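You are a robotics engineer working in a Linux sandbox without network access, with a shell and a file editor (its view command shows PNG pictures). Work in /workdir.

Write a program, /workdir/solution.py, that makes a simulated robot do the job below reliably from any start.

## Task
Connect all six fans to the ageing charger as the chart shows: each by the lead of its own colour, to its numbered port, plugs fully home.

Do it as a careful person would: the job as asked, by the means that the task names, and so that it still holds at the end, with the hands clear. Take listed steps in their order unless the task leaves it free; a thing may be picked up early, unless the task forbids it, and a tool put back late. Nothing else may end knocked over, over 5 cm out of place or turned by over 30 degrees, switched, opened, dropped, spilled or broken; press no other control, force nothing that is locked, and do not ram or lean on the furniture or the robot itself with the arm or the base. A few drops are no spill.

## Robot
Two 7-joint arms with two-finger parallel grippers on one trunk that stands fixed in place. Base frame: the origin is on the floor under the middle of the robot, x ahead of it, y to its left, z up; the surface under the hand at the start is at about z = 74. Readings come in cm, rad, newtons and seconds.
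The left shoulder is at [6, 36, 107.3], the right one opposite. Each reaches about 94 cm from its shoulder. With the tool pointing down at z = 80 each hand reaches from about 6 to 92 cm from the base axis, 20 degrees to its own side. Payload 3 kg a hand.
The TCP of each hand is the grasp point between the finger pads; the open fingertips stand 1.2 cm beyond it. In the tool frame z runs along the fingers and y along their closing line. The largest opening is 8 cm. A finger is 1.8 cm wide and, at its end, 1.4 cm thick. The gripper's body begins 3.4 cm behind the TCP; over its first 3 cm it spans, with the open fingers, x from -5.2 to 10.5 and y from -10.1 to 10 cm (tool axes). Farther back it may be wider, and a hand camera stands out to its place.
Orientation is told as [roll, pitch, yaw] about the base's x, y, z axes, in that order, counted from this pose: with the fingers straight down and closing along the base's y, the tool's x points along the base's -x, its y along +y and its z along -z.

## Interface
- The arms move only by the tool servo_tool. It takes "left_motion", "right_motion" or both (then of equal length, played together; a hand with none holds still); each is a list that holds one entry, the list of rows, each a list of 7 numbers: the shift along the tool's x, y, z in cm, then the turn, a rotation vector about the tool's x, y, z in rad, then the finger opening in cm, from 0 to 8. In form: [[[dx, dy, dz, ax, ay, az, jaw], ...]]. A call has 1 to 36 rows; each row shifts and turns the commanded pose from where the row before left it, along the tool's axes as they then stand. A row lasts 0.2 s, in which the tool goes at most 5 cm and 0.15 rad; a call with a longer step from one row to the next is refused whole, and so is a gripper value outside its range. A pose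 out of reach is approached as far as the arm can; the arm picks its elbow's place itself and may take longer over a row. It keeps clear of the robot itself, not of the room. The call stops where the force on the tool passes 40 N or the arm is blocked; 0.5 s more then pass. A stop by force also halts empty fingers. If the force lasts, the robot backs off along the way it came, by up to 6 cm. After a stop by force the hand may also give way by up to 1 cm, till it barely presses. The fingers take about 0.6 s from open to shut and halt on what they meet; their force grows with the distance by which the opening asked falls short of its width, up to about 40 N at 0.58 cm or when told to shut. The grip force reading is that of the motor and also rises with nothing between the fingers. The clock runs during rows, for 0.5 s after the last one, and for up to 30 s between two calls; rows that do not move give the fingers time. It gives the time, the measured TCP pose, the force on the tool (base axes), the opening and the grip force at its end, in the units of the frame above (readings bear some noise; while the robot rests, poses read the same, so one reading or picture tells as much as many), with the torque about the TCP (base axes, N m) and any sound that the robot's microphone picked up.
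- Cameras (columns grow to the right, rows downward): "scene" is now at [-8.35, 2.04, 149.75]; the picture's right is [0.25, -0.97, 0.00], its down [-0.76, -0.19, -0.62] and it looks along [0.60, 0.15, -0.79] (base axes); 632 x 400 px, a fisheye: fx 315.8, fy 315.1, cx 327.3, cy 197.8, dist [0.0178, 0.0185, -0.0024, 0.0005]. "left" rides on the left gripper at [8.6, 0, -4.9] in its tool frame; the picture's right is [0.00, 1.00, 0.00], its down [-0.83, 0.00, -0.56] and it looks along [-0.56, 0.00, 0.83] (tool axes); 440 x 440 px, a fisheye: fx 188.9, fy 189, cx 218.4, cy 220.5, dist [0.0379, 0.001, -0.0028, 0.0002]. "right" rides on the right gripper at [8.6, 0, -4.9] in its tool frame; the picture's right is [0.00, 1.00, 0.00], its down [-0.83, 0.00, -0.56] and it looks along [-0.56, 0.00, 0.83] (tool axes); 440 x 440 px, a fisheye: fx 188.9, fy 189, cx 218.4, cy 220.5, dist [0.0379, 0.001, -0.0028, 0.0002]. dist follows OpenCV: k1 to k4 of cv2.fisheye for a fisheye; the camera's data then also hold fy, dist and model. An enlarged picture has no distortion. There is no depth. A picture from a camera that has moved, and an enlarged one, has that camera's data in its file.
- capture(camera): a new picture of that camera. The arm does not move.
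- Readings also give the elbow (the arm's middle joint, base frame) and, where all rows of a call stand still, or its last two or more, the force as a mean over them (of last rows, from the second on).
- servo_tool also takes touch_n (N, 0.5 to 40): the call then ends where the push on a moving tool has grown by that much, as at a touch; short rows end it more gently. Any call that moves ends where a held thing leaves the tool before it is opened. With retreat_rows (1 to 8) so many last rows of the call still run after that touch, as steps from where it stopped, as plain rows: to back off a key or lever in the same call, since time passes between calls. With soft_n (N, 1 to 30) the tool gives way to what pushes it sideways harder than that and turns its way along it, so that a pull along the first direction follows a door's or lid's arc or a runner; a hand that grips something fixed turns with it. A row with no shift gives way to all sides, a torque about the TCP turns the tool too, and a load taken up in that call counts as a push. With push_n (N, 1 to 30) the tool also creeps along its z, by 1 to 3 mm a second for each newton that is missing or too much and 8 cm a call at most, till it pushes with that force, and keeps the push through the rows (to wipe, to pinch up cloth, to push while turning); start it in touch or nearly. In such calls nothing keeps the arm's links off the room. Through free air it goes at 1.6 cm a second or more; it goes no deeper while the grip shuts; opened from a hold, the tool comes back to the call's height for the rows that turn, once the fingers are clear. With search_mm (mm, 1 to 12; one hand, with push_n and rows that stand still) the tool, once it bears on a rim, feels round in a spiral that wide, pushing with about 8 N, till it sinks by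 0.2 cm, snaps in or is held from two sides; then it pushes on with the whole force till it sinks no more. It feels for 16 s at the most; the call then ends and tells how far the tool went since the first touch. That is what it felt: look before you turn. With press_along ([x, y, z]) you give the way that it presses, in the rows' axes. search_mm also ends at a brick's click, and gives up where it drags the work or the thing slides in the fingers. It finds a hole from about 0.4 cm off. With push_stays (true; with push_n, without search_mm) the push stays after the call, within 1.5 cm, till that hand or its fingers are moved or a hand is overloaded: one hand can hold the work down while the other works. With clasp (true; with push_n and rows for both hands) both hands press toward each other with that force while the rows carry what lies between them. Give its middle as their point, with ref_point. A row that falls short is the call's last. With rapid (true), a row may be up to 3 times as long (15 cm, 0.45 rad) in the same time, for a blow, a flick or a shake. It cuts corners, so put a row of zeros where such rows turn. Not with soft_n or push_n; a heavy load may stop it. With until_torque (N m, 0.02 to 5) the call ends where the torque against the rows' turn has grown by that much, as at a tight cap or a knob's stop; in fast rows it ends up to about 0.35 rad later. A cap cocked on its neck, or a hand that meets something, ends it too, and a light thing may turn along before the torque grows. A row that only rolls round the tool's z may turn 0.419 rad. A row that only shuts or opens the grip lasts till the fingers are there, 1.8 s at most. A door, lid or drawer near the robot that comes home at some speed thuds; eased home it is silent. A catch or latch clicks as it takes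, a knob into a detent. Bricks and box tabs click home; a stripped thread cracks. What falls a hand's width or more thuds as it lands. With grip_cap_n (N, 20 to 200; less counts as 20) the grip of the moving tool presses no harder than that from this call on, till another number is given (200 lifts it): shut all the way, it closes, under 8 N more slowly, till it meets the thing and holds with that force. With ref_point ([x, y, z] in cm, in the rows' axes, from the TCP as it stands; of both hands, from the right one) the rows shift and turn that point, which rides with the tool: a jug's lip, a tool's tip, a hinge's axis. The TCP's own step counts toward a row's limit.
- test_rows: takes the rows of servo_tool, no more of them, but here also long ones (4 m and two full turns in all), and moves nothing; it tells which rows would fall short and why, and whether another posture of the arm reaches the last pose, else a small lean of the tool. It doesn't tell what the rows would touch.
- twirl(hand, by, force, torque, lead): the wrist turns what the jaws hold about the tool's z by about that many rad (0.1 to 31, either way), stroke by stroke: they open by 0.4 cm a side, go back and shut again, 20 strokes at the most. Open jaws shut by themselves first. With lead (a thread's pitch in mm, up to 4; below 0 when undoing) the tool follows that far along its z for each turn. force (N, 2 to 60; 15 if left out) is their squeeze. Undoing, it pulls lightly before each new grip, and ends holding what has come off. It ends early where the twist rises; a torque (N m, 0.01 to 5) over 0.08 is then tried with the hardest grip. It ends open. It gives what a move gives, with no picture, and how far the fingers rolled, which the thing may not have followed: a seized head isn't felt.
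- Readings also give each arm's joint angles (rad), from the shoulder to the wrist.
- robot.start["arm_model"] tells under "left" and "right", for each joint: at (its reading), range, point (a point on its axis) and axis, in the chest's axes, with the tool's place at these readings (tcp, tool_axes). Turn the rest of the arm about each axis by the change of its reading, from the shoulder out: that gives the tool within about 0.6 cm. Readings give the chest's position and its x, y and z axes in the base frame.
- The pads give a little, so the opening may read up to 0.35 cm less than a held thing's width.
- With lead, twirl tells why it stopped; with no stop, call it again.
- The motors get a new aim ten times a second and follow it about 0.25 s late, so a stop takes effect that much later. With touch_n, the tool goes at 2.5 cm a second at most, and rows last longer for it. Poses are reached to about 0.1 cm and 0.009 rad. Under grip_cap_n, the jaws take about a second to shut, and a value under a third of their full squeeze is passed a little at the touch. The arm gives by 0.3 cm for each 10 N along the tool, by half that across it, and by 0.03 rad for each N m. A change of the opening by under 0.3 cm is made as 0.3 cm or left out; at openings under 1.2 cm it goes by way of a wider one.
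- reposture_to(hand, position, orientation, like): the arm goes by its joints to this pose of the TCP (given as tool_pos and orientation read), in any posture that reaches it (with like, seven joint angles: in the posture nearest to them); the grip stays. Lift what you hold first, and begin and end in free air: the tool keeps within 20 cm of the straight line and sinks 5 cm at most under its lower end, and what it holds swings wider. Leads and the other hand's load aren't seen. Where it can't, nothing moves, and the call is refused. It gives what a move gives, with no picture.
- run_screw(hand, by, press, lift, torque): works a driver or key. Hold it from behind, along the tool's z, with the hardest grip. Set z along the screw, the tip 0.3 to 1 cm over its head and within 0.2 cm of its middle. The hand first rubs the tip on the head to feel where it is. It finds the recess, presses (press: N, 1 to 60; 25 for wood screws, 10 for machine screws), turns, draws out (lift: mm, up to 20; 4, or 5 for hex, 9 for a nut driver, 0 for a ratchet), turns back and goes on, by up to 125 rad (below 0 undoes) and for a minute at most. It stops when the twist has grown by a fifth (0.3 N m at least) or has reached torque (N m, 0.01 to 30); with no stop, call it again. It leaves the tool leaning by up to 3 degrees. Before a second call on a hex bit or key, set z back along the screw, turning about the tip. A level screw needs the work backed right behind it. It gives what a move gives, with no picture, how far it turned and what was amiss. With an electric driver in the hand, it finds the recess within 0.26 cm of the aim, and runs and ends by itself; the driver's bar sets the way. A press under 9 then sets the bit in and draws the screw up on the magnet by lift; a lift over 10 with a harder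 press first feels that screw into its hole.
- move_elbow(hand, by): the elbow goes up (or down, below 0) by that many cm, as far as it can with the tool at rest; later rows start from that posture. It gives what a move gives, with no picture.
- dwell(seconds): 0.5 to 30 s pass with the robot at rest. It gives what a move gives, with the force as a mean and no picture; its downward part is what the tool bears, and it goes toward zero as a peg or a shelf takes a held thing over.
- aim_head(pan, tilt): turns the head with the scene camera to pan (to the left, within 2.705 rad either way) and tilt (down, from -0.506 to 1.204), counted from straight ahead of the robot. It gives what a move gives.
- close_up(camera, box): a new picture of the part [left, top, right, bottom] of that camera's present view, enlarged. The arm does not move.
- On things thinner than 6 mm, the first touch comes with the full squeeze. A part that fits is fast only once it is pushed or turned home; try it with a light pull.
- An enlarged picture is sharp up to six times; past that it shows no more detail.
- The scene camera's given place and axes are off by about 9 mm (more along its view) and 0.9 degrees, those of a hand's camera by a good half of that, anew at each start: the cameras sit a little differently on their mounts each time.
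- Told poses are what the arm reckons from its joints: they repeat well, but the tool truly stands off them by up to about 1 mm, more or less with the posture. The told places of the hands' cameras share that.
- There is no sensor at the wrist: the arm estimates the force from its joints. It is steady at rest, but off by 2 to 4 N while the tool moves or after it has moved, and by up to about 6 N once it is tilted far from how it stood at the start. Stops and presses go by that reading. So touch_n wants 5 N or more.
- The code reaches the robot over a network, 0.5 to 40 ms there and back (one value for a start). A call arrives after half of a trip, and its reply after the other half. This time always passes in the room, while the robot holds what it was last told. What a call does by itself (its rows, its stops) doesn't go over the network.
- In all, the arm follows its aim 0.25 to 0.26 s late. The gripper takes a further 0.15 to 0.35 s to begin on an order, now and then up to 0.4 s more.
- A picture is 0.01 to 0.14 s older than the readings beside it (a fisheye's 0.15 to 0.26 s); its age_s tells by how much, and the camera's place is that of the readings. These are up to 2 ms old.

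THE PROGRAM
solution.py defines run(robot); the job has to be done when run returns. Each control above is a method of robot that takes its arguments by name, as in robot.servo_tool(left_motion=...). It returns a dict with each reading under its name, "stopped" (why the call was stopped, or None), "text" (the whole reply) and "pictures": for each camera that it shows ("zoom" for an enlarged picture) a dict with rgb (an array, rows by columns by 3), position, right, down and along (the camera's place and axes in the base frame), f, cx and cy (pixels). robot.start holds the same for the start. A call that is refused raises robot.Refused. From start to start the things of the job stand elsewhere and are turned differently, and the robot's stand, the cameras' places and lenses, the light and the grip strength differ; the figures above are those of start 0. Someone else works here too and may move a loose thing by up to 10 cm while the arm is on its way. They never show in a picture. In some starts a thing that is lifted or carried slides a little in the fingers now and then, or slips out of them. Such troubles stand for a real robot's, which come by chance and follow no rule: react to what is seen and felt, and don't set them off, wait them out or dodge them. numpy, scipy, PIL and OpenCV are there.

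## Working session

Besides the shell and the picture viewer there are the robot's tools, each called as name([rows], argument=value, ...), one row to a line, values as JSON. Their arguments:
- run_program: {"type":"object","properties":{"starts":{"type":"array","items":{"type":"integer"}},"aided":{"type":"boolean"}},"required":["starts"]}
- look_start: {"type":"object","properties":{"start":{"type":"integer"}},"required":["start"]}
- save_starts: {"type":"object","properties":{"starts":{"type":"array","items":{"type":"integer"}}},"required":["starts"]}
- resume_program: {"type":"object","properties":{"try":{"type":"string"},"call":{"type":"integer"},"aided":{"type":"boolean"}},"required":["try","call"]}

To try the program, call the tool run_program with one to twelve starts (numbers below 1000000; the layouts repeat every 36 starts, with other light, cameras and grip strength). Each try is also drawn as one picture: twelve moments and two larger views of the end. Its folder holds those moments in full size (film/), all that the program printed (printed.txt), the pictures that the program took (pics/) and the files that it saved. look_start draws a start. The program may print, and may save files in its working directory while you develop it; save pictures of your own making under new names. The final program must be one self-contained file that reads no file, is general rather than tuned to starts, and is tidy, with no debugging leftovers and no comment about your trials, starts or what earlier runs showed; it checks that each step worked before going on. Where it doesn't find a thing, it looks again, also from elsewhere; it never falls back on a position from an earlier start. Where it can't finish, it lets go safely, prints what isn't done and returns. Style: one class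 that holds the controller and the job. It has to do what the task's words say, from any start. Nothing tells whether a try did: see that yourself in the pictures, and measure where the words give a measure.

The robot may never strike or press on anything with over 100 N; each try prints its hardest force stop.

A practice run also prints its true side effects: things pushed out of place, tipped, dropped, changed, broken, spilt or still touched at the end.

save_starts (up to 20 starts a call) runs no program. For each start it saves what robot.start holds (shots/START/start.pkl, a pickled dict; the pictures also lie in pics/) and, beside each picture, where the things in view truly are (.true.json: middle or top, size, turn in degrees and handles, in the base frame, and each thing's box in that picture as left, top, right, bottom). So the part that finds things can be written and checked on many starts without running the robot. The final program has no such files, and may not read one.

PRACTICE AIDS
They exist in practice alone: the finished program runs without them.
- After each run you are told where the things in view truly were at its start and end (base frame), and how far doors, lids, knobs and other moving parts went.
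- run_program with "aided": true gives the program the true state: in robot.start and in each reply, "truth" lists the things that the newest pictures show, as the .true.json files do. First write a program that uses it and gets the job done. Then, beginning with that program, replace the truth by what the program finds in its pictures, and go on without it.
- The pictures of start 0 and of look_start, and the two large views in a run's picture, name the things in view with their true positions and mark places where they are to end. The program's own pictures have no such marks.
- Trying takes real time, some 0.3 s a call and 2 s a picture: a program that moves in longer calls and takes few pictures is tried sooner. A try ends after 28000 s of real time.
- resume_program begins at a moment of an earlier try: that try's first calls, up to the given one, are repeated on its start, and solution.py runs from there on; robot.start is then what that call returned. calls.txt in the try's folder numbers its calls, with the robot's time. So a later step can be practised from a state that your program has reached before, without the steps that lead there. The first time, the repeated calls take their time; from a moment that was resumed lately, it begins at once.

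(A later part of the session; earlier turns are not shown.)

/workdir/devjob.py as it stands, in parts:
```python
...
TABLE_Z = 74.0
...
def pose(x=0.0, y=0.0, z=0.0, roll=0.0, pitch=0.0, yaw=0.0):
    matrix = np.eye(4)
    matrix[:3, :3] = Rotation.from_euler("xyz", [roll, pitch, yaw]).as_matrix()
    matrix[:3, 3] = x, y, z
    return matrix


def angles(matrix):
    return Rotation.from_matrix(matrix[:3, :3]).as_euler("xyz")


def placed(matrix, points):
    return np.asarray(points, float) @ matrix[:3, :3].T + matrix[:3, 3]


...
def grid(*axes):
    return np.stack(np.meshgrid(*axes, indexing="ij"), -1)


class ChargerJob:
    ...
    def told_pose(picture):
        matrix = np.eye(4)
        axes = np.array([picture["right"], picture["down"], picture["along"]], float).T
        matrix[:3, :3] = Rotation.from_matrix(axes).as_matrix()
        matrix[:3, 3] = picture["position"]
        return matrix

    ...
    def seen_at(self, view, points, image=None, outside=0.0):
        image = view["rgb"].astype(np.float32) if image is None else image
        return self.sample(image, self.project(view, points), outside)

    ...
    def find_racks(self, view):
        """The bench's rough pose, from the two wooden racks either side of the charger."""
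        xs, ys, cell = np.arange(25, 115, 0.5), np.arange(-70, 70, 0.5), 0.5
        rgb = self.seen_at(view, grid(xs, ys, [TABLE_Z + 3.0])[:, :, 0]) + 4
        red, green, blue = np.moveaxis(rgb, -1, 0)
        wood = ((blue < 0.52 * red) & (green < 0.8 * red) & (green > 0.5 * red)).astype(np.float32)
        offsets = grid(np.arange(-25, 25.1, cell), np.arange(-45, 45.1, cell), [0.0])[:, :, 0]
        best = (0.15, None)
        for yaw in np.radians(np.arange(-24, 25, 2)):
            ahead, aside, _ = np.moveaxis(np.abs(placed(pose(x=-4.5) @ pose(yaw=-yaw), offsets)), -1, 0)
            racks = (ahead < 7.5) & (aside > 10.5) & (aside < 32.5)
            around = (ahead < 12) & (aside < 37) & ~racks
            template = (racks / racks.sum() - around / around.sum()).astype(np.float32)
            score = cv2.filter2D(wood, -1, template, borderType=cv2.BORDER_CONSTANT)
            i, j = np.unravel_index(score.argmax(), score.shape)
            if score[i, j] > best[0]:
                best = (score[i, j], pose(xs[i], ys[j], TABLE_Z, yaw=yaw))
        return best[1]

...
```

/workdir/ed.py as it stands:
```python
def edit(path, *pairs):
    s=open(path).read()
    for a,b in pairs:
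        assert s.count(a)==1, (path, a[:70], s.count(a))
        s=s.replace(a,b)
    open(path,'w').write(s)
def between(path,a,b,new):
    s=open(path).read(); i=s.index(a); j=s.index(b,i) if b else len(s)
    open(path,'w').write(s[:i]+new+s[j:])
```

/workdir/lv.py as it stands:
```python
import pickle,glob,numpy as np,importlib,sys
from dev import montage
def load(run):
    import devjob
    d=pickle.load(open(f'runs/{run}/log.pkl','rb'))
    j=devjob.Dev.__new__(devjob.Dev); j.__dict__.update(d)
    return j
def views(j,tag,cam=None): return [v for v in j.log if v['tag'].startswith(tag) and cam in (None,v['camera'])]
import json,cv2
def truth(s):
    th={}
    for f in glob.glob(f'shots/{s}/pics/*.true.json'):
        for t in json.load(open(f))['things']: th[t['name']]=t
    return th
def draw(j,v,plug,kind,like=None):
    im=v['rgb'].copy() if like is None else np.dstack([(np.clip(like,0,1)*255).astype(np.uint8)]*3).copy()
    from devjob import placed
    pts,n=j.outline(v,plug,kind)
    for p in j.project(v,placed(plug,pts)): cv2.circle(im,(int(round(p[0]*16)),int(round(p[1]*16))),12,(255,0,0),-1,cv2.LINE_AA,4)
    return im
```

```bash
cd /workdir; cat > tmp/r3.py <<'EOF'
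from lv import *
from devjob import *
import os,json
data=pickle.load(open('tmp/scenes.pkl','rb'))
j=ChargerJob.__new__(ChargerJob)
xs, ys, cell = np.arange(25, 115, 0.5), np.arange(-70, 70, 0.5), 0.5
offsets = grid(np.arange(-25, 25.1, cell), np.arange(-45, 45.1, cell), [0.0])[:, :, 0]
T=[]
for yaw in np.radians(np.arange(-24, 25, 2)):
    ahead, aside, _ = np.moveaxis(np.abs(placed(pose(x=-4.5) @ pose(yaw=-yaw), offsets)), -1, 0)
    racks = (ahead < 7.5) & (aside > 10.5) & (aside < 32.5)
    around = (ahead < 12) & (aside < 37) & ~racks
    T.append((yaw,(racks / racks.sum() - around / around.sum()).astype(np.float32)))
def fit(wood):
    best=(-1,)
    for yaw,t in T:
        score = cv2.filter2D(wood, -1, t, borderType=cv2.BORDER_CONSTANT)
        i, k = np.unravel_index(score.argmax(), score.shape)
        if score[i,k]>best[0]: best=(score[i,k],xs[i],ys[k],np.degrees(yaw))
    return best
res={}
W=[]
for r,s,p in data:
    v=dict(p,pose=ChargerJob.told_pose(p))
    rgb=j.seen_at(v, grid(xs, ys, [TABLE_Z + 3.0])[:, :, 0]) + 4
    red, green, blue = np.moveaxis(rgb, -1, 0)
    old=((blue < 0.52 * red) & (green < 0.8 * red) & (green > 0.5 * red)).astype(np.float32)
    grey=np.median(rgb[(xs>45)&(xs<85)][:,np.abs(ys)<45],(0,1))
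    red, green, blue = np.moveaxis(rgb/grey, -1, 0)
    warm=np.log(red/blue); 
    m=(warm>0.6)&(xs>55)[:,None]&(np.abs(ys)<45)[None]
    W.append((np.percentile((blue/red)[m],[10,50,90]),np.percentile((green/red)[m],[10,50,90]),grey))
    new=(np.clip((0.65-blue/red)/0.2,0,1)*np.clip((0.9-green/red)/0.15,0,1)*(green>blue)).astype(np.float32)
    a,b=fit(old),fit(new)
    print(r,np.round(a,2),np.round(b,2),grey.round(),(grey/grey[1]).round(2),W[-1][0].round(2),W[-1][1].round(2))
EOF
PYTHONPATH=$PYTHONPATH:. python3 tmp/r3.py > tmp/r3.txt; head -70 tmp/r3.txt; sort -t'[' -k3 tmp/r3.txt | head
```

```text
022_start0 [ 0.33 69.5  -3.5   0.  ] [ 0.37 69.5  -3.5   0.  ] [73. 76. 78.] [0.97 1.   1.04] [0.4  0.43 0.52] [0.74 0.76 0.81]
022_start1 [ 0.28 69.5  -6.5   0.  ] [ 0.35 69.   -6.5   0.  ] [66. 69. 70.] [0.97 1.   1.02] [0.4  0.44 0.52] [0.74 0.77 0.82]
022_start15 [ 0.29 75.   -4.    0.  ] [ 0.31 75.   -4.    0.  ] [90. 91. 92.] [0.99 1.   1.01] [0.4  0.44 0.53] [0.75 0.78 0.82]
022_start8 [  0.42  74.   -15.     0.  ] [  0.38  73.5  -15.     0.  ] [83. 82. 80.] [1.01 1.   0.97] [0.39 0.43 0.52] [0.74 0.77 0.82]
024_start13 [ 0.31 78.5   1.5   0.  ] [ 0.35 78.5   1.5   0.  ] [68. 70. 72.] [0.98 1.   1.03] [0.39 0.44 0.52] [0.74 0.77 0.82]
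024_start2 [ 0.42 75.   -8.    0.  ] [ 0.41 74.5  -8.    0.  ] [87. 87. 85.] [1.   1.   0.97] [0.38 0.42 0.53] [0.73 0.76 0.82]
024_start3 [  0.34  76.5  -13.5    0.  ] [  0.36  76.   -13.5    0.  ] [73. 75. 75.] [0.97 1.   1.  ] [0.42 0.46 0.53] [0.75 0.77 0.8 ]
024_start4 [ 0.34 62.5   1.    2.  ] [ 0.32 62.5   1.    2.  ] [76. 76. 78.] [1.   1.   1.03] [0.39 0.44 0.52] [0.75 0.78 0.85]
024_start5 [  0.37  65.5  -12.5    2.  ] [  0.35  65.5  -12.5    2.  ] [82. 81. 84.] [1.01 1.   1.03] [0.39 0.43 0.52] [0.74 0.77 0.82]
024_start7 [ 0.44 71.5  -7.    0.  ] [ 0.35 71.5  -7.    0.  ] [68. 64. 60.] [1.05 1.   0.94] [0.4  0.44 0.52] [0.75 0.77 0.81]
026_start6 [ 0.29 64.    3.    0.  ] [ 0.31 63.5   3.    0.  ] [76. 77. 79.] [0.98 1.   1.03] [0.42 0.45 0.52] [0.76 0.78 0.83]
026_start9 [ 0.35 75.5   8.    0.  ] [ 0.37 75.5   8.    0.  ] [68. 69. 70.] [0.98 1.   1.01] [0.4  0.44 0.52] [0.73 0.77 0.83]
027_start10 [ 0.37 65.5  -7.    2.  ] [ 0.35 65.5  -7.    0.  ] [71. 71. 71.] [1. 1. 1.] [0.39 0.44 0.52] [0.74 0.77 0.82]
027_start11 [ 0.41 70.    2.5  -2.  ] [ 0.33 70.5   2.5  -2.  ] [73. 71. 67.] [1.04 1.   0.94] [0.39 0.44 0.52] [0.74 0.78 0.84]
027_start12 [ 0.32 69.5   3.   -2.  ] [ 0.36 69.5   3.   -2.  ] [73. 75. 76.] [0.98 1.   1.02] [0.41 0.44 0.52] [0.75 0.77 0.81]
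027_start14 [  0.33  66.5  -13.     0.  ] [  0.35  66.5  -13.     0.  ] [83. 84. 88.] [0.99 1.   1.05] [0.4  0.44 0.52] [0.74 0.77 0.83]
027_start16 [ 0.36 67.   -6.    0.  ] [ 0.35 66.5  -6.    0.  ] [66. 65. 66.] [1.01 1.   1.01] [0.39 0.43 0.53] [0.74 0.77 0.83]
027_start17 [ 0.36 67.    2.    0.  ] [ 0.3 67.   1.5  0. ] [74. 73. 73.] [1.02 1.   1.01] [0.41 0.44 0.51] [0.75 0.78 0.82]
029_start36 [ 0.36 67.5  -2.    0.  ] [ 0.36 67.5  -2.5   0.  ] [65. 65. 67.] [1.   1.   1.03] [0.38 0.43 0.52] [0.73 0.77 0.82]
029_start37 [ 0.13 65.5  -7.5   0.  ] [ 0.34 65.   -7.5   0.  ] [70. 74. 80.] [0.95 1.   1.08] [0.39 0.43 0.52] [0.74 0.77 0.83]
029_start39 [  0.35  79.   -15.     0.  ] [  0.39  78.5  -14.5    0.  ] [91. 94. 96.] [0.96 1.   1.01] [0.39 0.43 0.52] [0.73 0.76 0.82]
029_start46 [ 0.41 64.5  -6.5  -2.  ] [ 0.37 64.5  -7.   -2.  ] [70. 69. 69.] [1.02 1.   1.  ] [0.39 0.43 0.52] [0.74 0.76 0.82]
029_start48 [ 0.31 69.5   3.5   0.  ] [ 0.34 69.5   3.5  -2.  ] [71. 73. 75.] [0.98 1.   1.03] [0.4  0.44 0.52] [0.74 0.78 0.82]
029_start49 [ 0.31 77.    2.5   0.  ] [ 0.38 76.5   2.5   0.  ] [69. 70. 72.] [0.97 1.   1.02] [0.39 0.43 0.52] [0.73 0.77 0.83]
037_start38 [ 0.35 70.5  -7.    0.  ] [ 0.35 70.   -7.    0.  ] [76. 77. 77.] [0.99 1.   1.  ] [0.4  0.43 0.52] [0.74 0.77 0.82]
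037_start40 [ 0.34 67.    4.5   0.  ] [ 0.29 67.    4.    0.  ] [88. 87. 86.] [1.01 1.   0.99] [0.42 0.46 0.52] [0.76 0.79 0.82]
037_start41 [  0.36  62.   -13.5    0.  ] [  0.3  62.  -13.5   0. ] [75. 74. 73.] [1.01 1.   0.98] [0.42 0.46 0.52] [0.76 0.78 0.82]
037_start43 [ 0.33 71.   -9.    0.  ] [ 0.35 71.   -9.    0.  ] [77. 78. 81.] [0.98 1.   1.04] [0.4  0.43 0.52] [0.74 0.77 0.82]
037_start44 [  0.29  73.5  -13.     0.  ] [  0.34  73.   -13.    -2.  ] [84. 87. 89.] [0.97 1.   1.02] [0.4  0.44 0.52] [0.74 0.77 0.82]
037_start51 [ 0.28 76.5  -2.    0.  ] [ 0.37 76.   -2.    0.  ] [82. 85. 93.] [0.97 1.   1.1 ] [0.41 0.45 0.53] [0.74 0.76 0.81]
038_start42 [ 0.33 65.    4.5   0.  ] [ 0.26 64.5   4.    0.  ] [82. 80. 80.] [1.02 1.   1.01] [0.41 0.46 0.53] [0.76 0.79 0.83]
038_start45 [ 0.21 77.5   7.5  -2.  ] [ 0.39 77.    7.5  -2.  ] [65. 69. 70.] [0.95 1.   1.02] [0.39 0.42 0.52] [0.73 0.76 0.84]
038_start47 [ 0.13 69.    5.5   0.  ] [ 0.32 69.    5.5  -2.  ] [74. 77. 78.] [0.96 1.   1.02] [0.41 0.45 0.52] [0.75 0.78 0.83]
038_start50 [  0.35  69.5  -11.5    0.  ] [  0.37  69.   -11.5    0.  ] [82. 83. 87.] [0.99 1.   1.05] [0.39 0.43 0.52] [0.74 0.77 0.82]
038_start52 [ 0.39 70.   -8.   -2.  ] [ 0.33 70.   -8.5   0.  ] [83. 80. 79.] [1.03 1.   0.99] [0.39 0.43 0.52] [0.73 0.78 0.83]
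038_start53 [ 0.41 67.5   3.    2.  ] [ 0.29 68.    3.    2.  ] [86. 82. 77.] [1.05 1.   0.94] [0.43 0.46 0.52] [0.76 0.78 0.82]
038_start72 [ 0.36 68.5  -3.5   0.  ] [ 0.34 68.5  -3.5   0.  ] [61. 61. 58.] [1.   1.   0.95] [0.4  0.45 0.52] [0.75 0.78 0.82]
038_start73 [ 0.37 68.5  -7.    0.  ] [ 0.37 68.5  -7.5   2.  ] [87. 89. 89.] [0.99 1.   1.  ] [0.41 0.44 0.52] [0.74 0.76 0.81]
038_start75 [  0.39  77.5  -15.     0.  ] [  0.41  77.   -15.     0.  ] [74. 76. 79.] [0.98 1.   1.05] [0.4  0.43 0.52] [0.73 0.75 0.81]
038_start82 [ 0.36 63.   -7.    0.  ] [ 0.29 63.   -6.5   0.  ] [109. 105. 102.] [1.03 1.   0.97] [0.4  0.45 0.52] [0.74 0.78 0.83]
038_start84 [ 0.4 68.5  2.5  0. ] [ 0.34 68.5   2.5   0.  ] [87. 85. 82.] [1.03 1.   0.97] [0.4  0.44 0.51] [0.75 0.78 0.82]
038_start85 [ 0.01 80.5   4.5   0.  ] [ 0.39 79.5   5.    0.  ] [66. 73. 79.] [0.9  1.   1.07] [0.4  0.44 0.52] [0.74 0.77 0.83]
shot0 [ 0.33 70.   -3.    0.  ] [ 0.35 70.   -3.5   0.  ] [75. 76. 79.] [0.98 1.   1.03] [0.4  0.44 0.53] [0.74 0.77 0.82]
shot1 [ 0.28 69.5  -6.    0.  ] [ 0.34 69.   -6.5   0.  ] [67. 69. 69.] [0.97 1.   1.  ] [0.41 0.45 0.52] [0.75 0.77 0.82]
shot2 [ 0.41 74.5  -8.    0.  ] [ 0.39 74.5  -8.    0.  ] [88. 88. 86.] [1.   1.   0.97] [0.38 0.43 0.52] [0.73 0.76 0.82]
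shot3 [  0.17  76.   -12.5    0.  ] [  0.2  75.5 -13.    0. ] [71. 73. 74.] [0.97 1.   1.01] [0.42 0.46 0.52] [0.74 0.76 0.79]
shot4 [ 0.34 62.    1.5   2.  ] [ 0.28 62.    1.5   2.  ] [79. 77. 79.] [1.02 1.   1.02] [0.39 0.45 0.52] [0.77 0.8  0.86]
shot5 [  0.39  65.   -12.5    2.  ] [  0.34  65.   -12.5    2.  ] [83. 82. 84.] [1.01 1.   1.02] [0.4  0.43 0.52] [0.75 0.78 0.82]
shot6 [ 0.28 64.    3.    0.  ] [ 0.29 63.5   2.5   0.  ] [71. 71. 72.] [0.99 1.   1.01] [0.43 0.46 0.52] [0.76 0.79 0.83]
shot7 [ 0.44 72.   -8.    0.  ] [ 0.36 72.   -8.    0.  ] [67. 64. 60.] [1.05 1.   0.94] [0.4  0.44 0.52] [0.75 0.77 0.81]
shot8 [  0.42  74.   -15.     0.  ] [  0.37  74.   -15.     0.  ] [83. 82. 79.] [1.02 1.   0.97] [0.39 0.43 0.52] [0.74 0.77 0.83]
shot9 [ 0.32 75.    7.5   0.  ] [ 0.35 75.    8.    0.  ] [67. 68. 69.] [0.98 1.   1.01] [0.4  0.45 0.52] [0.73 0.77 0.83]
shot10 [ 0.37 65.5  -7.5   0.  ] [ 0.36 65.   -7.5   0.  ] [70. 71. 70.] [1. 1. 1.] [0.39 0.44 0.52] [0.74 0.77 0.82]
shot11 [ 0.42 70.    1.5   0.  ] [ 0.28 70.5   1.5   0.  ] [76. 72. 67.] [1.06 1.   0.94] [0.4  0.45 0.52] [0.76 0.79 0.84]
shot12 [ 0.31 70.5   4.   -2.  ] [ 0.33 70.    3.5  -2.  ] [71. 72. 73.] [0.98 1.   1.01] [0.42 0.45 0.52] [0.75 0.78 0.82]
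shot13 [ 0.31 78.5   1.5   0.  ] [ 0.35 78.    1.5   0.  ] [68. 69. 71.] [0.98 1.   1.04] [0.4  0.44 0.53] [0.74 0.78 0.84]
shot14 [  0.33  66.   -12.5    0.  ] [  0.34  66.   -12.5    0.  ] [84. 85. 89.] [0.99 1.   1.04] [0.4  0.44 0.52] [0.74 0.77 0.82]
shot15 [ 0.23 74.5  -4.   -2.  ] [ 0.25 74.5  -4.   -2.  ] [90. 90. 91.] [0.99 1.   1.01] [0.4  0.44 0.52] [0.76 0.79 0.84]
shot16 [ 0.36 66.5  -7.    0.  ] [ 0.34 66.   -6.    0.  ] [68. 67. 67.] [1.01 1.   1.  ] [0.39 0.43 0.53] [0.74 0.77 0.82]
shot17 [ 0.36 66.    1.5   0.  ] [ 0.3 66.   1.   0. ] [76. 74. 75.] [1.03 1.   1.01] [0.4  0.45 0.52] [0.75 0.79 0.83]
shot85 [ 0.01 82.5  -0.5   0.  ] [ 0.37 78.5   5.    0.  ] [64. 71. 76.] [0.9  1.   1.06] [0.4  0.44 0.52] [0.74 0.77 0.82]
shot108 [ 0.19 68.5  -4.    0.  ] [ 0.33 68.   -4.    0.  ] [73. 75. 79.] [0.97 1.   1.05] [0.4  0.44 0.53] [0.75 0.78 0.83]
shot109 [ 0.06 71.   -9.    0.  ] [ 0.28 69.   -8.   -2.  ] [74. 77. 80.] [0.95 1.   1.03] [0.41 0.45 0.52] [0.75 0.79 0.84]
shot110 [ 0.4 72.5 -9.  -2. ] [ 0.37 72.5  -9.   -2.  ] [78. 77. 75.] [1.01 1.   0.98] [0.39 0.43 0.52] [0.74 0.77 0.82]
shot111 [  0.37  76.5  -12.5    0.  ] [  0.35  76.5  -12.     0.  ] [81. 82. 80.] [1.   1.   0.98] [0.41 0.44 0.52] [0.73 0.76 0.8 ]
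shot112 [ 0.3 63.   2.   0. ] [ 0.27 62.5   1.5   0.  ] [71. 70. 74.] [1.01 1.   1.05] [0.42 0.46 0.53] [0.77 0.79 0.84]
shot113 [  0.21  63.5  -12.5    0.  ] [  0.33  63.   -12.5    0.  ] [90. 94. 98.] [0.96 1.   1.05] [0.4  0.44 0.52] [0.75 0.77 0.82]
shot114 [ 0.39 62.    1.    2.  ] [ 0.31 62.5   1.    0.  ] [67. 64. 62.] [1.05 1.   0.97] [0.37 0.44 0.52] [0.74 0.78 0.85]
shot115 [ 0.39 68.5  -9.    0.  ] [ 0.38 68.5  -9.    0.  ] [89. 89. 89.] [1. 1. 1.] [0.4  0.44 0.52] [0.74 0.77 0.81]
shot116 [  0.04  73.   -14.5    0.  ] [  0.36  72.5  -14.     0.  ] [73. 79. 86.] [0.93 1.   1.09] [0.41 0.44 0.52] [0.75 0.77 0.82]
shot3 [  0.17  76.   -12.5    0.  ] [  0.2  75.5 -13.    0. ] [71. 73. 74.] [0.97 1.   1.01] [0.42 0.46 0.52] [0.74 0.76 0.79]
shot219 [  0.17  80.   -13.5    2.  ] [  0.23  79.5  -13.     2.  ] [104. 108. 112.] [0.97 1.   1.04] [0.4  0.45 0.52] [0.74 0.77 0.8 ]
037_start41 [  0.36  62.   -13.5    0.  ] [  0.3  62.  -13.5   0. ] [75. 74. 73.] [1.01 1.   0.98] [0.42 0.46 0.52] [0.76 0.78 0.82]
shot188 [  0.34  73.   -12.5    0.  ] [  0.3  73.  -12.5   0. ] [90. 89. 87.] [1.01 1.   0.98] [0.4  0.44 0.52] [0.74 0.77 0.81]
shot113 [  0.21  63.5  -12.5    0.  ] [  0.33  63.   -12.5    0.  ] [90. 94. 98.] [0.96 1.   1.05] [0.4  0.44 0.52] [0.75 0.77 0.82]
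shot149 [  0.3  67.5 -13.    0. ] [  0.33  67.   -13.     0.  ] [88. 90. 94.] [0.98 1.   1.04] [0.41 0.44 0.52] [0.75 0.77 0.82]
shot122 [  0.04  69.   -12.     0.  ] [  0.33  68.   -11.5    0.  ] [60. 64. 68.] [0.94 1.   1.06] [0.42 0.45 0.52] [0.75 0.77 0.81]
shot5 [  0.39  65.   -12.5    2.  ] [  0.34  65.   -12.5    2.  ] [83. 82. 84.] [1.01 1.   1.02] [0.4  0.43 0.52] [0.75 0.78 0.82]
shot14 [  0.33  66.   -12.5    0.  ] [  0.34  66.   -12.5    0.  ] [84. 85. 89.] [0.99 1.   1.04] [0.4  0.44 0.52] [0.74 0.77 0.82]
shot158 [  0.33  69.5  -13.     0.  ] [  0.34  69.5  -13.     0.  ] [93. 95. 94.] [0.99 1.   0.99] [0.41 0.44 0.52] [0.75 0.77 0.81]
```

```bash
cd /workdir; cp -r src tmp/src_v7; python3 - <<'EOF'
from ed import *
edit('src/20_survey.py',
("""        red, green, blue = np.moveaxis(rgb, -1, 0)
        wood = ((blue < 0.52 * red) & (green < 0.8 * red) & (green > 0.5 * red)).astype(np.float32)
""","""        table = np.median(rgb[(xs > 45) & (xs < 85)][:, np.abs(ys) < 45], (0, 1))
        red, green, blue = np.moveaxis(rgb / table, -1, 0)
        wood = np.clip((0.7 - blue / red) / 0.2, 0, 1) * np.clip((0.92 - green / red) / 0.12, 0, 1) * (green > blue)
"""),
("best = (0.15, None)\n        for yaw","best = (0.12, None)\n        for yaw"))
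EOF
./build.sh t3.py
cat > tmp/r4.py <<'EOF'
from lv import *
from devjob import *
data=pickle.load(open('tmp/scenes.pkl','rb'))
j=ChargerJob.__new__(ChargerJob)
out={}
for r,s,p in data:
    v=dict(p,pose=ChargerJob.told_pose(p))
    b=j.find_racks(v)
    out.setdefault(s%36,[]).append(None if b is None else (round(b[0,3],1),round(b[1,3],1),round(np.degrees(angles(b)[2]))))
for k in sorted(out): print(k,[tuple(map(float,o)) if o else None for o in out[k]])
EOF
PYTHONPATH=$PYTHONPATH:. python3 tmp/r4.py; python3 brief.py 038_start82 | head -150
```

```text
0 [(69.0, -3.5, 0.0), (67.0, -2.5, 0.0), (68.0, -3.5, 0.0), (69.5, -3.5, 0.0), (67.5, -3.5, -2.0), (69.5, -1.5, 0.0), (67.0, -3.5, -2.0), (66.0, -1.5, 0.0)]
1 [(69.0, -6.5, 0.0), (65.0, -7.5, 0.0), (68.5, -7.5, 2.0), (69.0, -6.5, 0.0), (69.0, -8.0, -2.0), (68.5, -8.0, 0.0), (67.0, -8.5, -2.0), (68.0, -9.0, 0.0)]
2 [(74.5, -8.0, 0.0), (70.0, -7.0, 0.0), (74.0, -8.0, 0.0), (72.5, -9.0, -2.0), (73.0, -7.5, 0.0), (76.5, -9.0, -2.0), (73.5, -8.0, -2.0)]
3 [(75.5, -13.5, 0.0), (78.5, -14.5, 0.0), (77.0, -15.0, 0.0), (75.5, -13.0, 0.0), (76.0, -12.5, 0.0), (77.0, -14.0, -2.0), (80.0, -12.5, 0.0), (78.5, -13.0, 4.0)]
4 [(62.0, 1.0, 2.0), (66.5, 4.0, 0.0), (61.5, 1.5, 2.0), (62.5, 1.5, 0.0), (65.0, 2.5, 0.0), (62.5, 1.5, 0.0), (64.0, 3.5, 0.0)]
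5 [(65.0, -12.5, 2.0), (61.5, -13.5, 0.0), (65.0, -12.5, 2.0), (63.0, -12.5, 0.0), (67.0, -13.0, 0.0), (63.0, -13.5, 2.0)]
6 [(63.5, 2.5, 0.0), (64.5, 4.5, 0.0), (63.5, 2.5, 0.0), (62.0, 0.5, 0.0), (64.5, 3.0, 2.0), (65.5, 4.0, -2.0)]
7 [(71.5, -7.0, 0.0), (70.5, -8.5, 0.0), (71.5, -8.0, 0.0), (68.5, -9.0, 0.0), (69.5, -9.5, 0.0), (67.0, -7.5, 0.0)]
8 [(73.5, -15.0, 0.0), (73.0, -13.0, -2.0), (73.5, -14.5, 0.0), (72.0, -13.5, -2.0), (73.0, -12.5, 2.0), (73.0, -12.5, -2.0)]
9 [(75.0, 8.0, 0.0), (76.5, 7.5, -2.0), (74.5, 8.0, 0.0), (71.0, 6.5, 0.0), (73.5, 6.0, 0.0), (77.0, 6.5, 0.0)]
10 [(65.5, -7.0, 2.0), (64.5, -7.0, -2.0), (62.5, -6.5, 0.0), (65.0, -7.5, 2.0), (63.5, -7.5, -2.0), (61.0, -8.5, 0.0), (62.5, -7.0, 2.0)]
11 [(70.0, 2.5, -2.0), (69.0, 5.5, -2.0), (70.0, 1.5, 0.0), (68.0, 2.0, 0.0), (71.5, 2.5, -2.0), (66.0, 1.5, 2.0)]
12 [(69.0, 3.0, -2.0), (69.0, 3.5, -2.0), (68.5, 2.5, 0.0), (70.0, 3.5, -2.0), (68.0, 4.5, 2.0), (67.0, 3.5, 0.0), (68.5, 1.0, 2.0)]
13 [(78.0, 1.5, -2.0), (76.5, 2.5, 0.0), (79.0, 5.0, 0.0), (78.0, 1.5, 0.0), (78.5, 5.0, 0.0), (78.5, 2.5, 0.0), (79.5, 2.5, 0.0), (77.5, 0.5, 0.0)]
14 [(66.5, -13.0, 0.0), (69.0, -11.5, 0.0), (65.5, -12.5, 0.0), (67.5, -11.5, 0.0), (69.5, -13.0, 0.0), (71.0, -14.5, 0.0)]
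15 [(74.5, -4.0, 0.0), (76.0, -2.5, 0.0), (74.0, -4.0, -2.0), (78.5, -4.0, 2.0), (80.5, -1.5, -2.0), (78.0, -2.0, 0.0)]
16 [(66.5, -6.0, 0.0), (70.0, -8.5, 0.0), (66.0, -6.5, 0.0), (65.5, -7.0, 0.0), (69.5, -8.0, 0.0), (69.0, -9.0, -2.0)]
17 [(67.0, 2.0, 0.0), (67.5, 3.0, 2.0), (65.5, 1.0, 0.0), (67.0, 0.5, 0.0), (67.0, 2.5, 0.0), (68.0, 1.0, 0.0)]
## 038_start82
#56 white N R s0.95 @-5.8 -13.8 0.5 rpy -0.7 -0.0 0.5 | g 2.1 -1.2 0.2 INDIRECT anchor -23 -23 18 tangled w1.07 | lay -8.1 -18.4 0.3
#160 purple N R s0.95 @-4.0 -5.9 0.3 rpy 0.0 -0.0 0.1 | g 0.4 -1.6 0.1 entry 0.0 1.0 w0.44 | lay -6.0 -6.1 0.1
#185 purple N R s0.94 @-3.4 -6.2 0.3 rpy -0.1 -0.0 0.3 | g 3.3 -3.0 0.1 INDIRECT anchor -22 -8 18 w0.15 | lay -10.1 -4.5 0.3
#207 purple N R s0.98 @-5.7 -3.2 1.0 rpy 1.6 0.3 0.2 | g 2.0 -0.5 0.7 INDIRECT skew0.3 anchor -22 -6 18 tangled w0.67 | lay -11.7 -22.6 -1.0
#228 purple N R s0.99 @-11.2 -23.4 1.2 rpy -1.3 0.5 -1.3 | g 2.1 -1.2 1.1 INDIRECT skew-0.4 anchor -18 -6 18 tangled w0.63 | lay -11.5 -34.6 -1.1 [#245 stop row 9 ( touch 7]
#249 pink W R s0.93 @-3.8 -30.5 0.4 rpy -0.0 0.0 -0.0 | g 3.7 -4.0 0.1 INDIRECT anchor -22 -35 18 entry 1.0 -1.0 [#266 stop row 7 ( touch 7] down 0.06 0.05 0.28
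#271 pink W R s0.94 @-3.6 -30.5 0.4 rpy -0.1 -0.0 -0.1 | g 4.6 -6.0 0.1 INDIRECT skew-0.2 anchor -22 -34 18 entry -1.5 1.0 w0.18 unhook-4.5 | lay -13.7 -28.9 0.5
#335 blue N L s1.00 @-4.1 25.5 0.4 rpy 0.0 0.0 -0.4 | g 2.1 -1.8 0.1 INDIRECT anchor -22 34 18 w1.07 | lay -8.8 31.6 -0.2
#440 green N L s1.00 @-6.2 8.2 0.4 rpy 0.1 0.0 1.0 | g 3.5 -0.5 0.1 INDIRECT skew-1.1 anchor -13 -3 12 w1.07 | lay -10.5 9.6 1.0 [PADS 0.06 0.00] [PADS 0.21 0.00] [PADS 0.21 0.00] [PADS 0.21 0.00] 
     #485 seat purple w s0.99 -0.13 -0.03 0.10 -0.03 0.16 
     #489 seat pink n s0.99 -0.18 -0.10 0.01 -0.01 0.07
#516 green W R s0.94 @-4.0 5.1 0.4 rpy 0.0 -0.0 1.3 | g 7.6 -7.0 0.1 INDIRECT skew-1.0 anchor -16 -7 18 entry -0.5 -0.5 w0.18 | lay -15.1 2.7 1.1 [PADS 0.22 0.00] [PADS 0.15 0.03] [PADS 0.20 0.12] [PADS 0.20 0.02] 
     #572 seat purple w s1.00 -0.12 -0.03 0.04 -0.04 0.16 
     #576 seat pink n s1.00 -0.16 -0.10 0.00 -0.02 0.06
#576 green W
#583 blue W R s0.88 @-5.9 22.0 0.4 rpy -0.1 0.0 -0.5 | g 0.9 -1.8 0.1 skew0.1 entry -0.5 0.5 w1.55 unhook-3.5 | h s1.00 1.74 -0.92 rpy -0.01 0.01 -0.16 | p -0.65 -0.47 27N FAIL | h s1.00 1.76 -0.94 rpy -0.01 0.03 -0.12 | p -0.53 0.06 24N ok
#631 green W R s0.68 @-7.9 -0.6 1.6 rpy 0.5 0.6 -0.8 | g 2.1 -1.2 1.6 INDIRECT skew0.3 anchor -16 -6 16 tangled entry 1.0 -1.5
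#655 green W R s0.91 @-7.8 -0.3 1.0 rpy 0.2 0.4 -0.8 | g 2.3 0.2 0.5 INDIRECT skew0.2 anchor -6 15 18 entry 0.0 -1.0 w1.48 | lay -19.2 2.8 -1.2
#683 purple N R s0.99 @-15.2 -27.3 0.8 rpy -0.6 0.2 -1.3 | g 0.0 -0.8 0.5 entry 0.0 -0.5 w1.26 | h s0.67 0.74 -0.63 rpy -0.28 -0.02 0.00 | lay -15.4 -26.7 -1.3
#710 green W L s0.98 @-19.2 2.2 0.7 rpy -0.3 0.0 -0.7 | g 0.0 -1.8 0.2 entry -0.5 0.5 w1.59 unhook-3.5 | h s0.97 1.76 -0.69 rpy -0.23 0.00 0.03 | p -0.61 -0.31 25N FAIL | h s0.50 1.47 -0.73 rpy -0.22 0.01 0.02 | lay -20.6 3.3 -0.7
#752 green W L s1.00 @-19.6 2.5 0.7 rpy -0.3 0.0 -0.5 | g 2.0 -0.5 0.2 INDIRECT anchor -13 -5 10 entry -1.5 0.0 w1.63 unhook-3.2 | lay -24.9 -4.8 -1.2
#779 purple N R s1.00 @-15.3 -26.7 0.8 rpy -0.5 0.2 -1.2 | g 2.0 -0.1 0.4 entry -0.0 -0.5 w1.26 | h s1.00 -0.07 -0.80 rpy -0.40 0.01 0.00 | lay -15.3 -26.7 -1.2
#807 green W R s0.95 @-24.7 -4.1 1.2 rpy -0.0 -0.3 -0.9 | g 0.9 -1.8 0.3 [#818 stop row 8 ( touch 7] down 0.07 -0.02 0.16 w1.52 | h s1.00 1.71 -1.20 rpy -0.00 0.07 -0.01 | p 0.10 0.10 14N ok
#836 purple N R s0.97 @-15.0 -26.1 1.0 rpy -0.8 0.3 -1.2 | g 2.8 0.9 0.3 INDIRECT anchor -18 -8 18 tangled entry 0.0 -0.5 w0.63 | lay -14.2 -33.6 -1.2
#862 purple N R s1.00 @-15.2 -29.7 0.9 rpy -0.8 0.1 -1.4 | g 2.0 -0.5 0.4 INDIRECT anchor -16 -12 18 tangled w1.18 | lay -15.4 -36.3 -1.2
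#885 purple N R s1.00 @-17.1 -33.2 0.7 rpy -0.1 0.2 -1.4 | g 0.0 -0.8 0.5 w1.07 | h s1.00 0.64 -0.91 rpy -0.00 -0.01 0.00 | p 0.13 0.13 15N ok 
     #928 seat purple w s1.00 -0.12 -0.00 0.06 -0.05 0.14 
     #932 seat pink n s1.00 -0.15 -0.10 -0.02 -0.01 -0.00 [press gren -0.70] [press purw 0.05] [press pinw -0.68] 
     #987 seat pink n s1.00 -0.16 -0.06 0.06 -0.03 0.00
```

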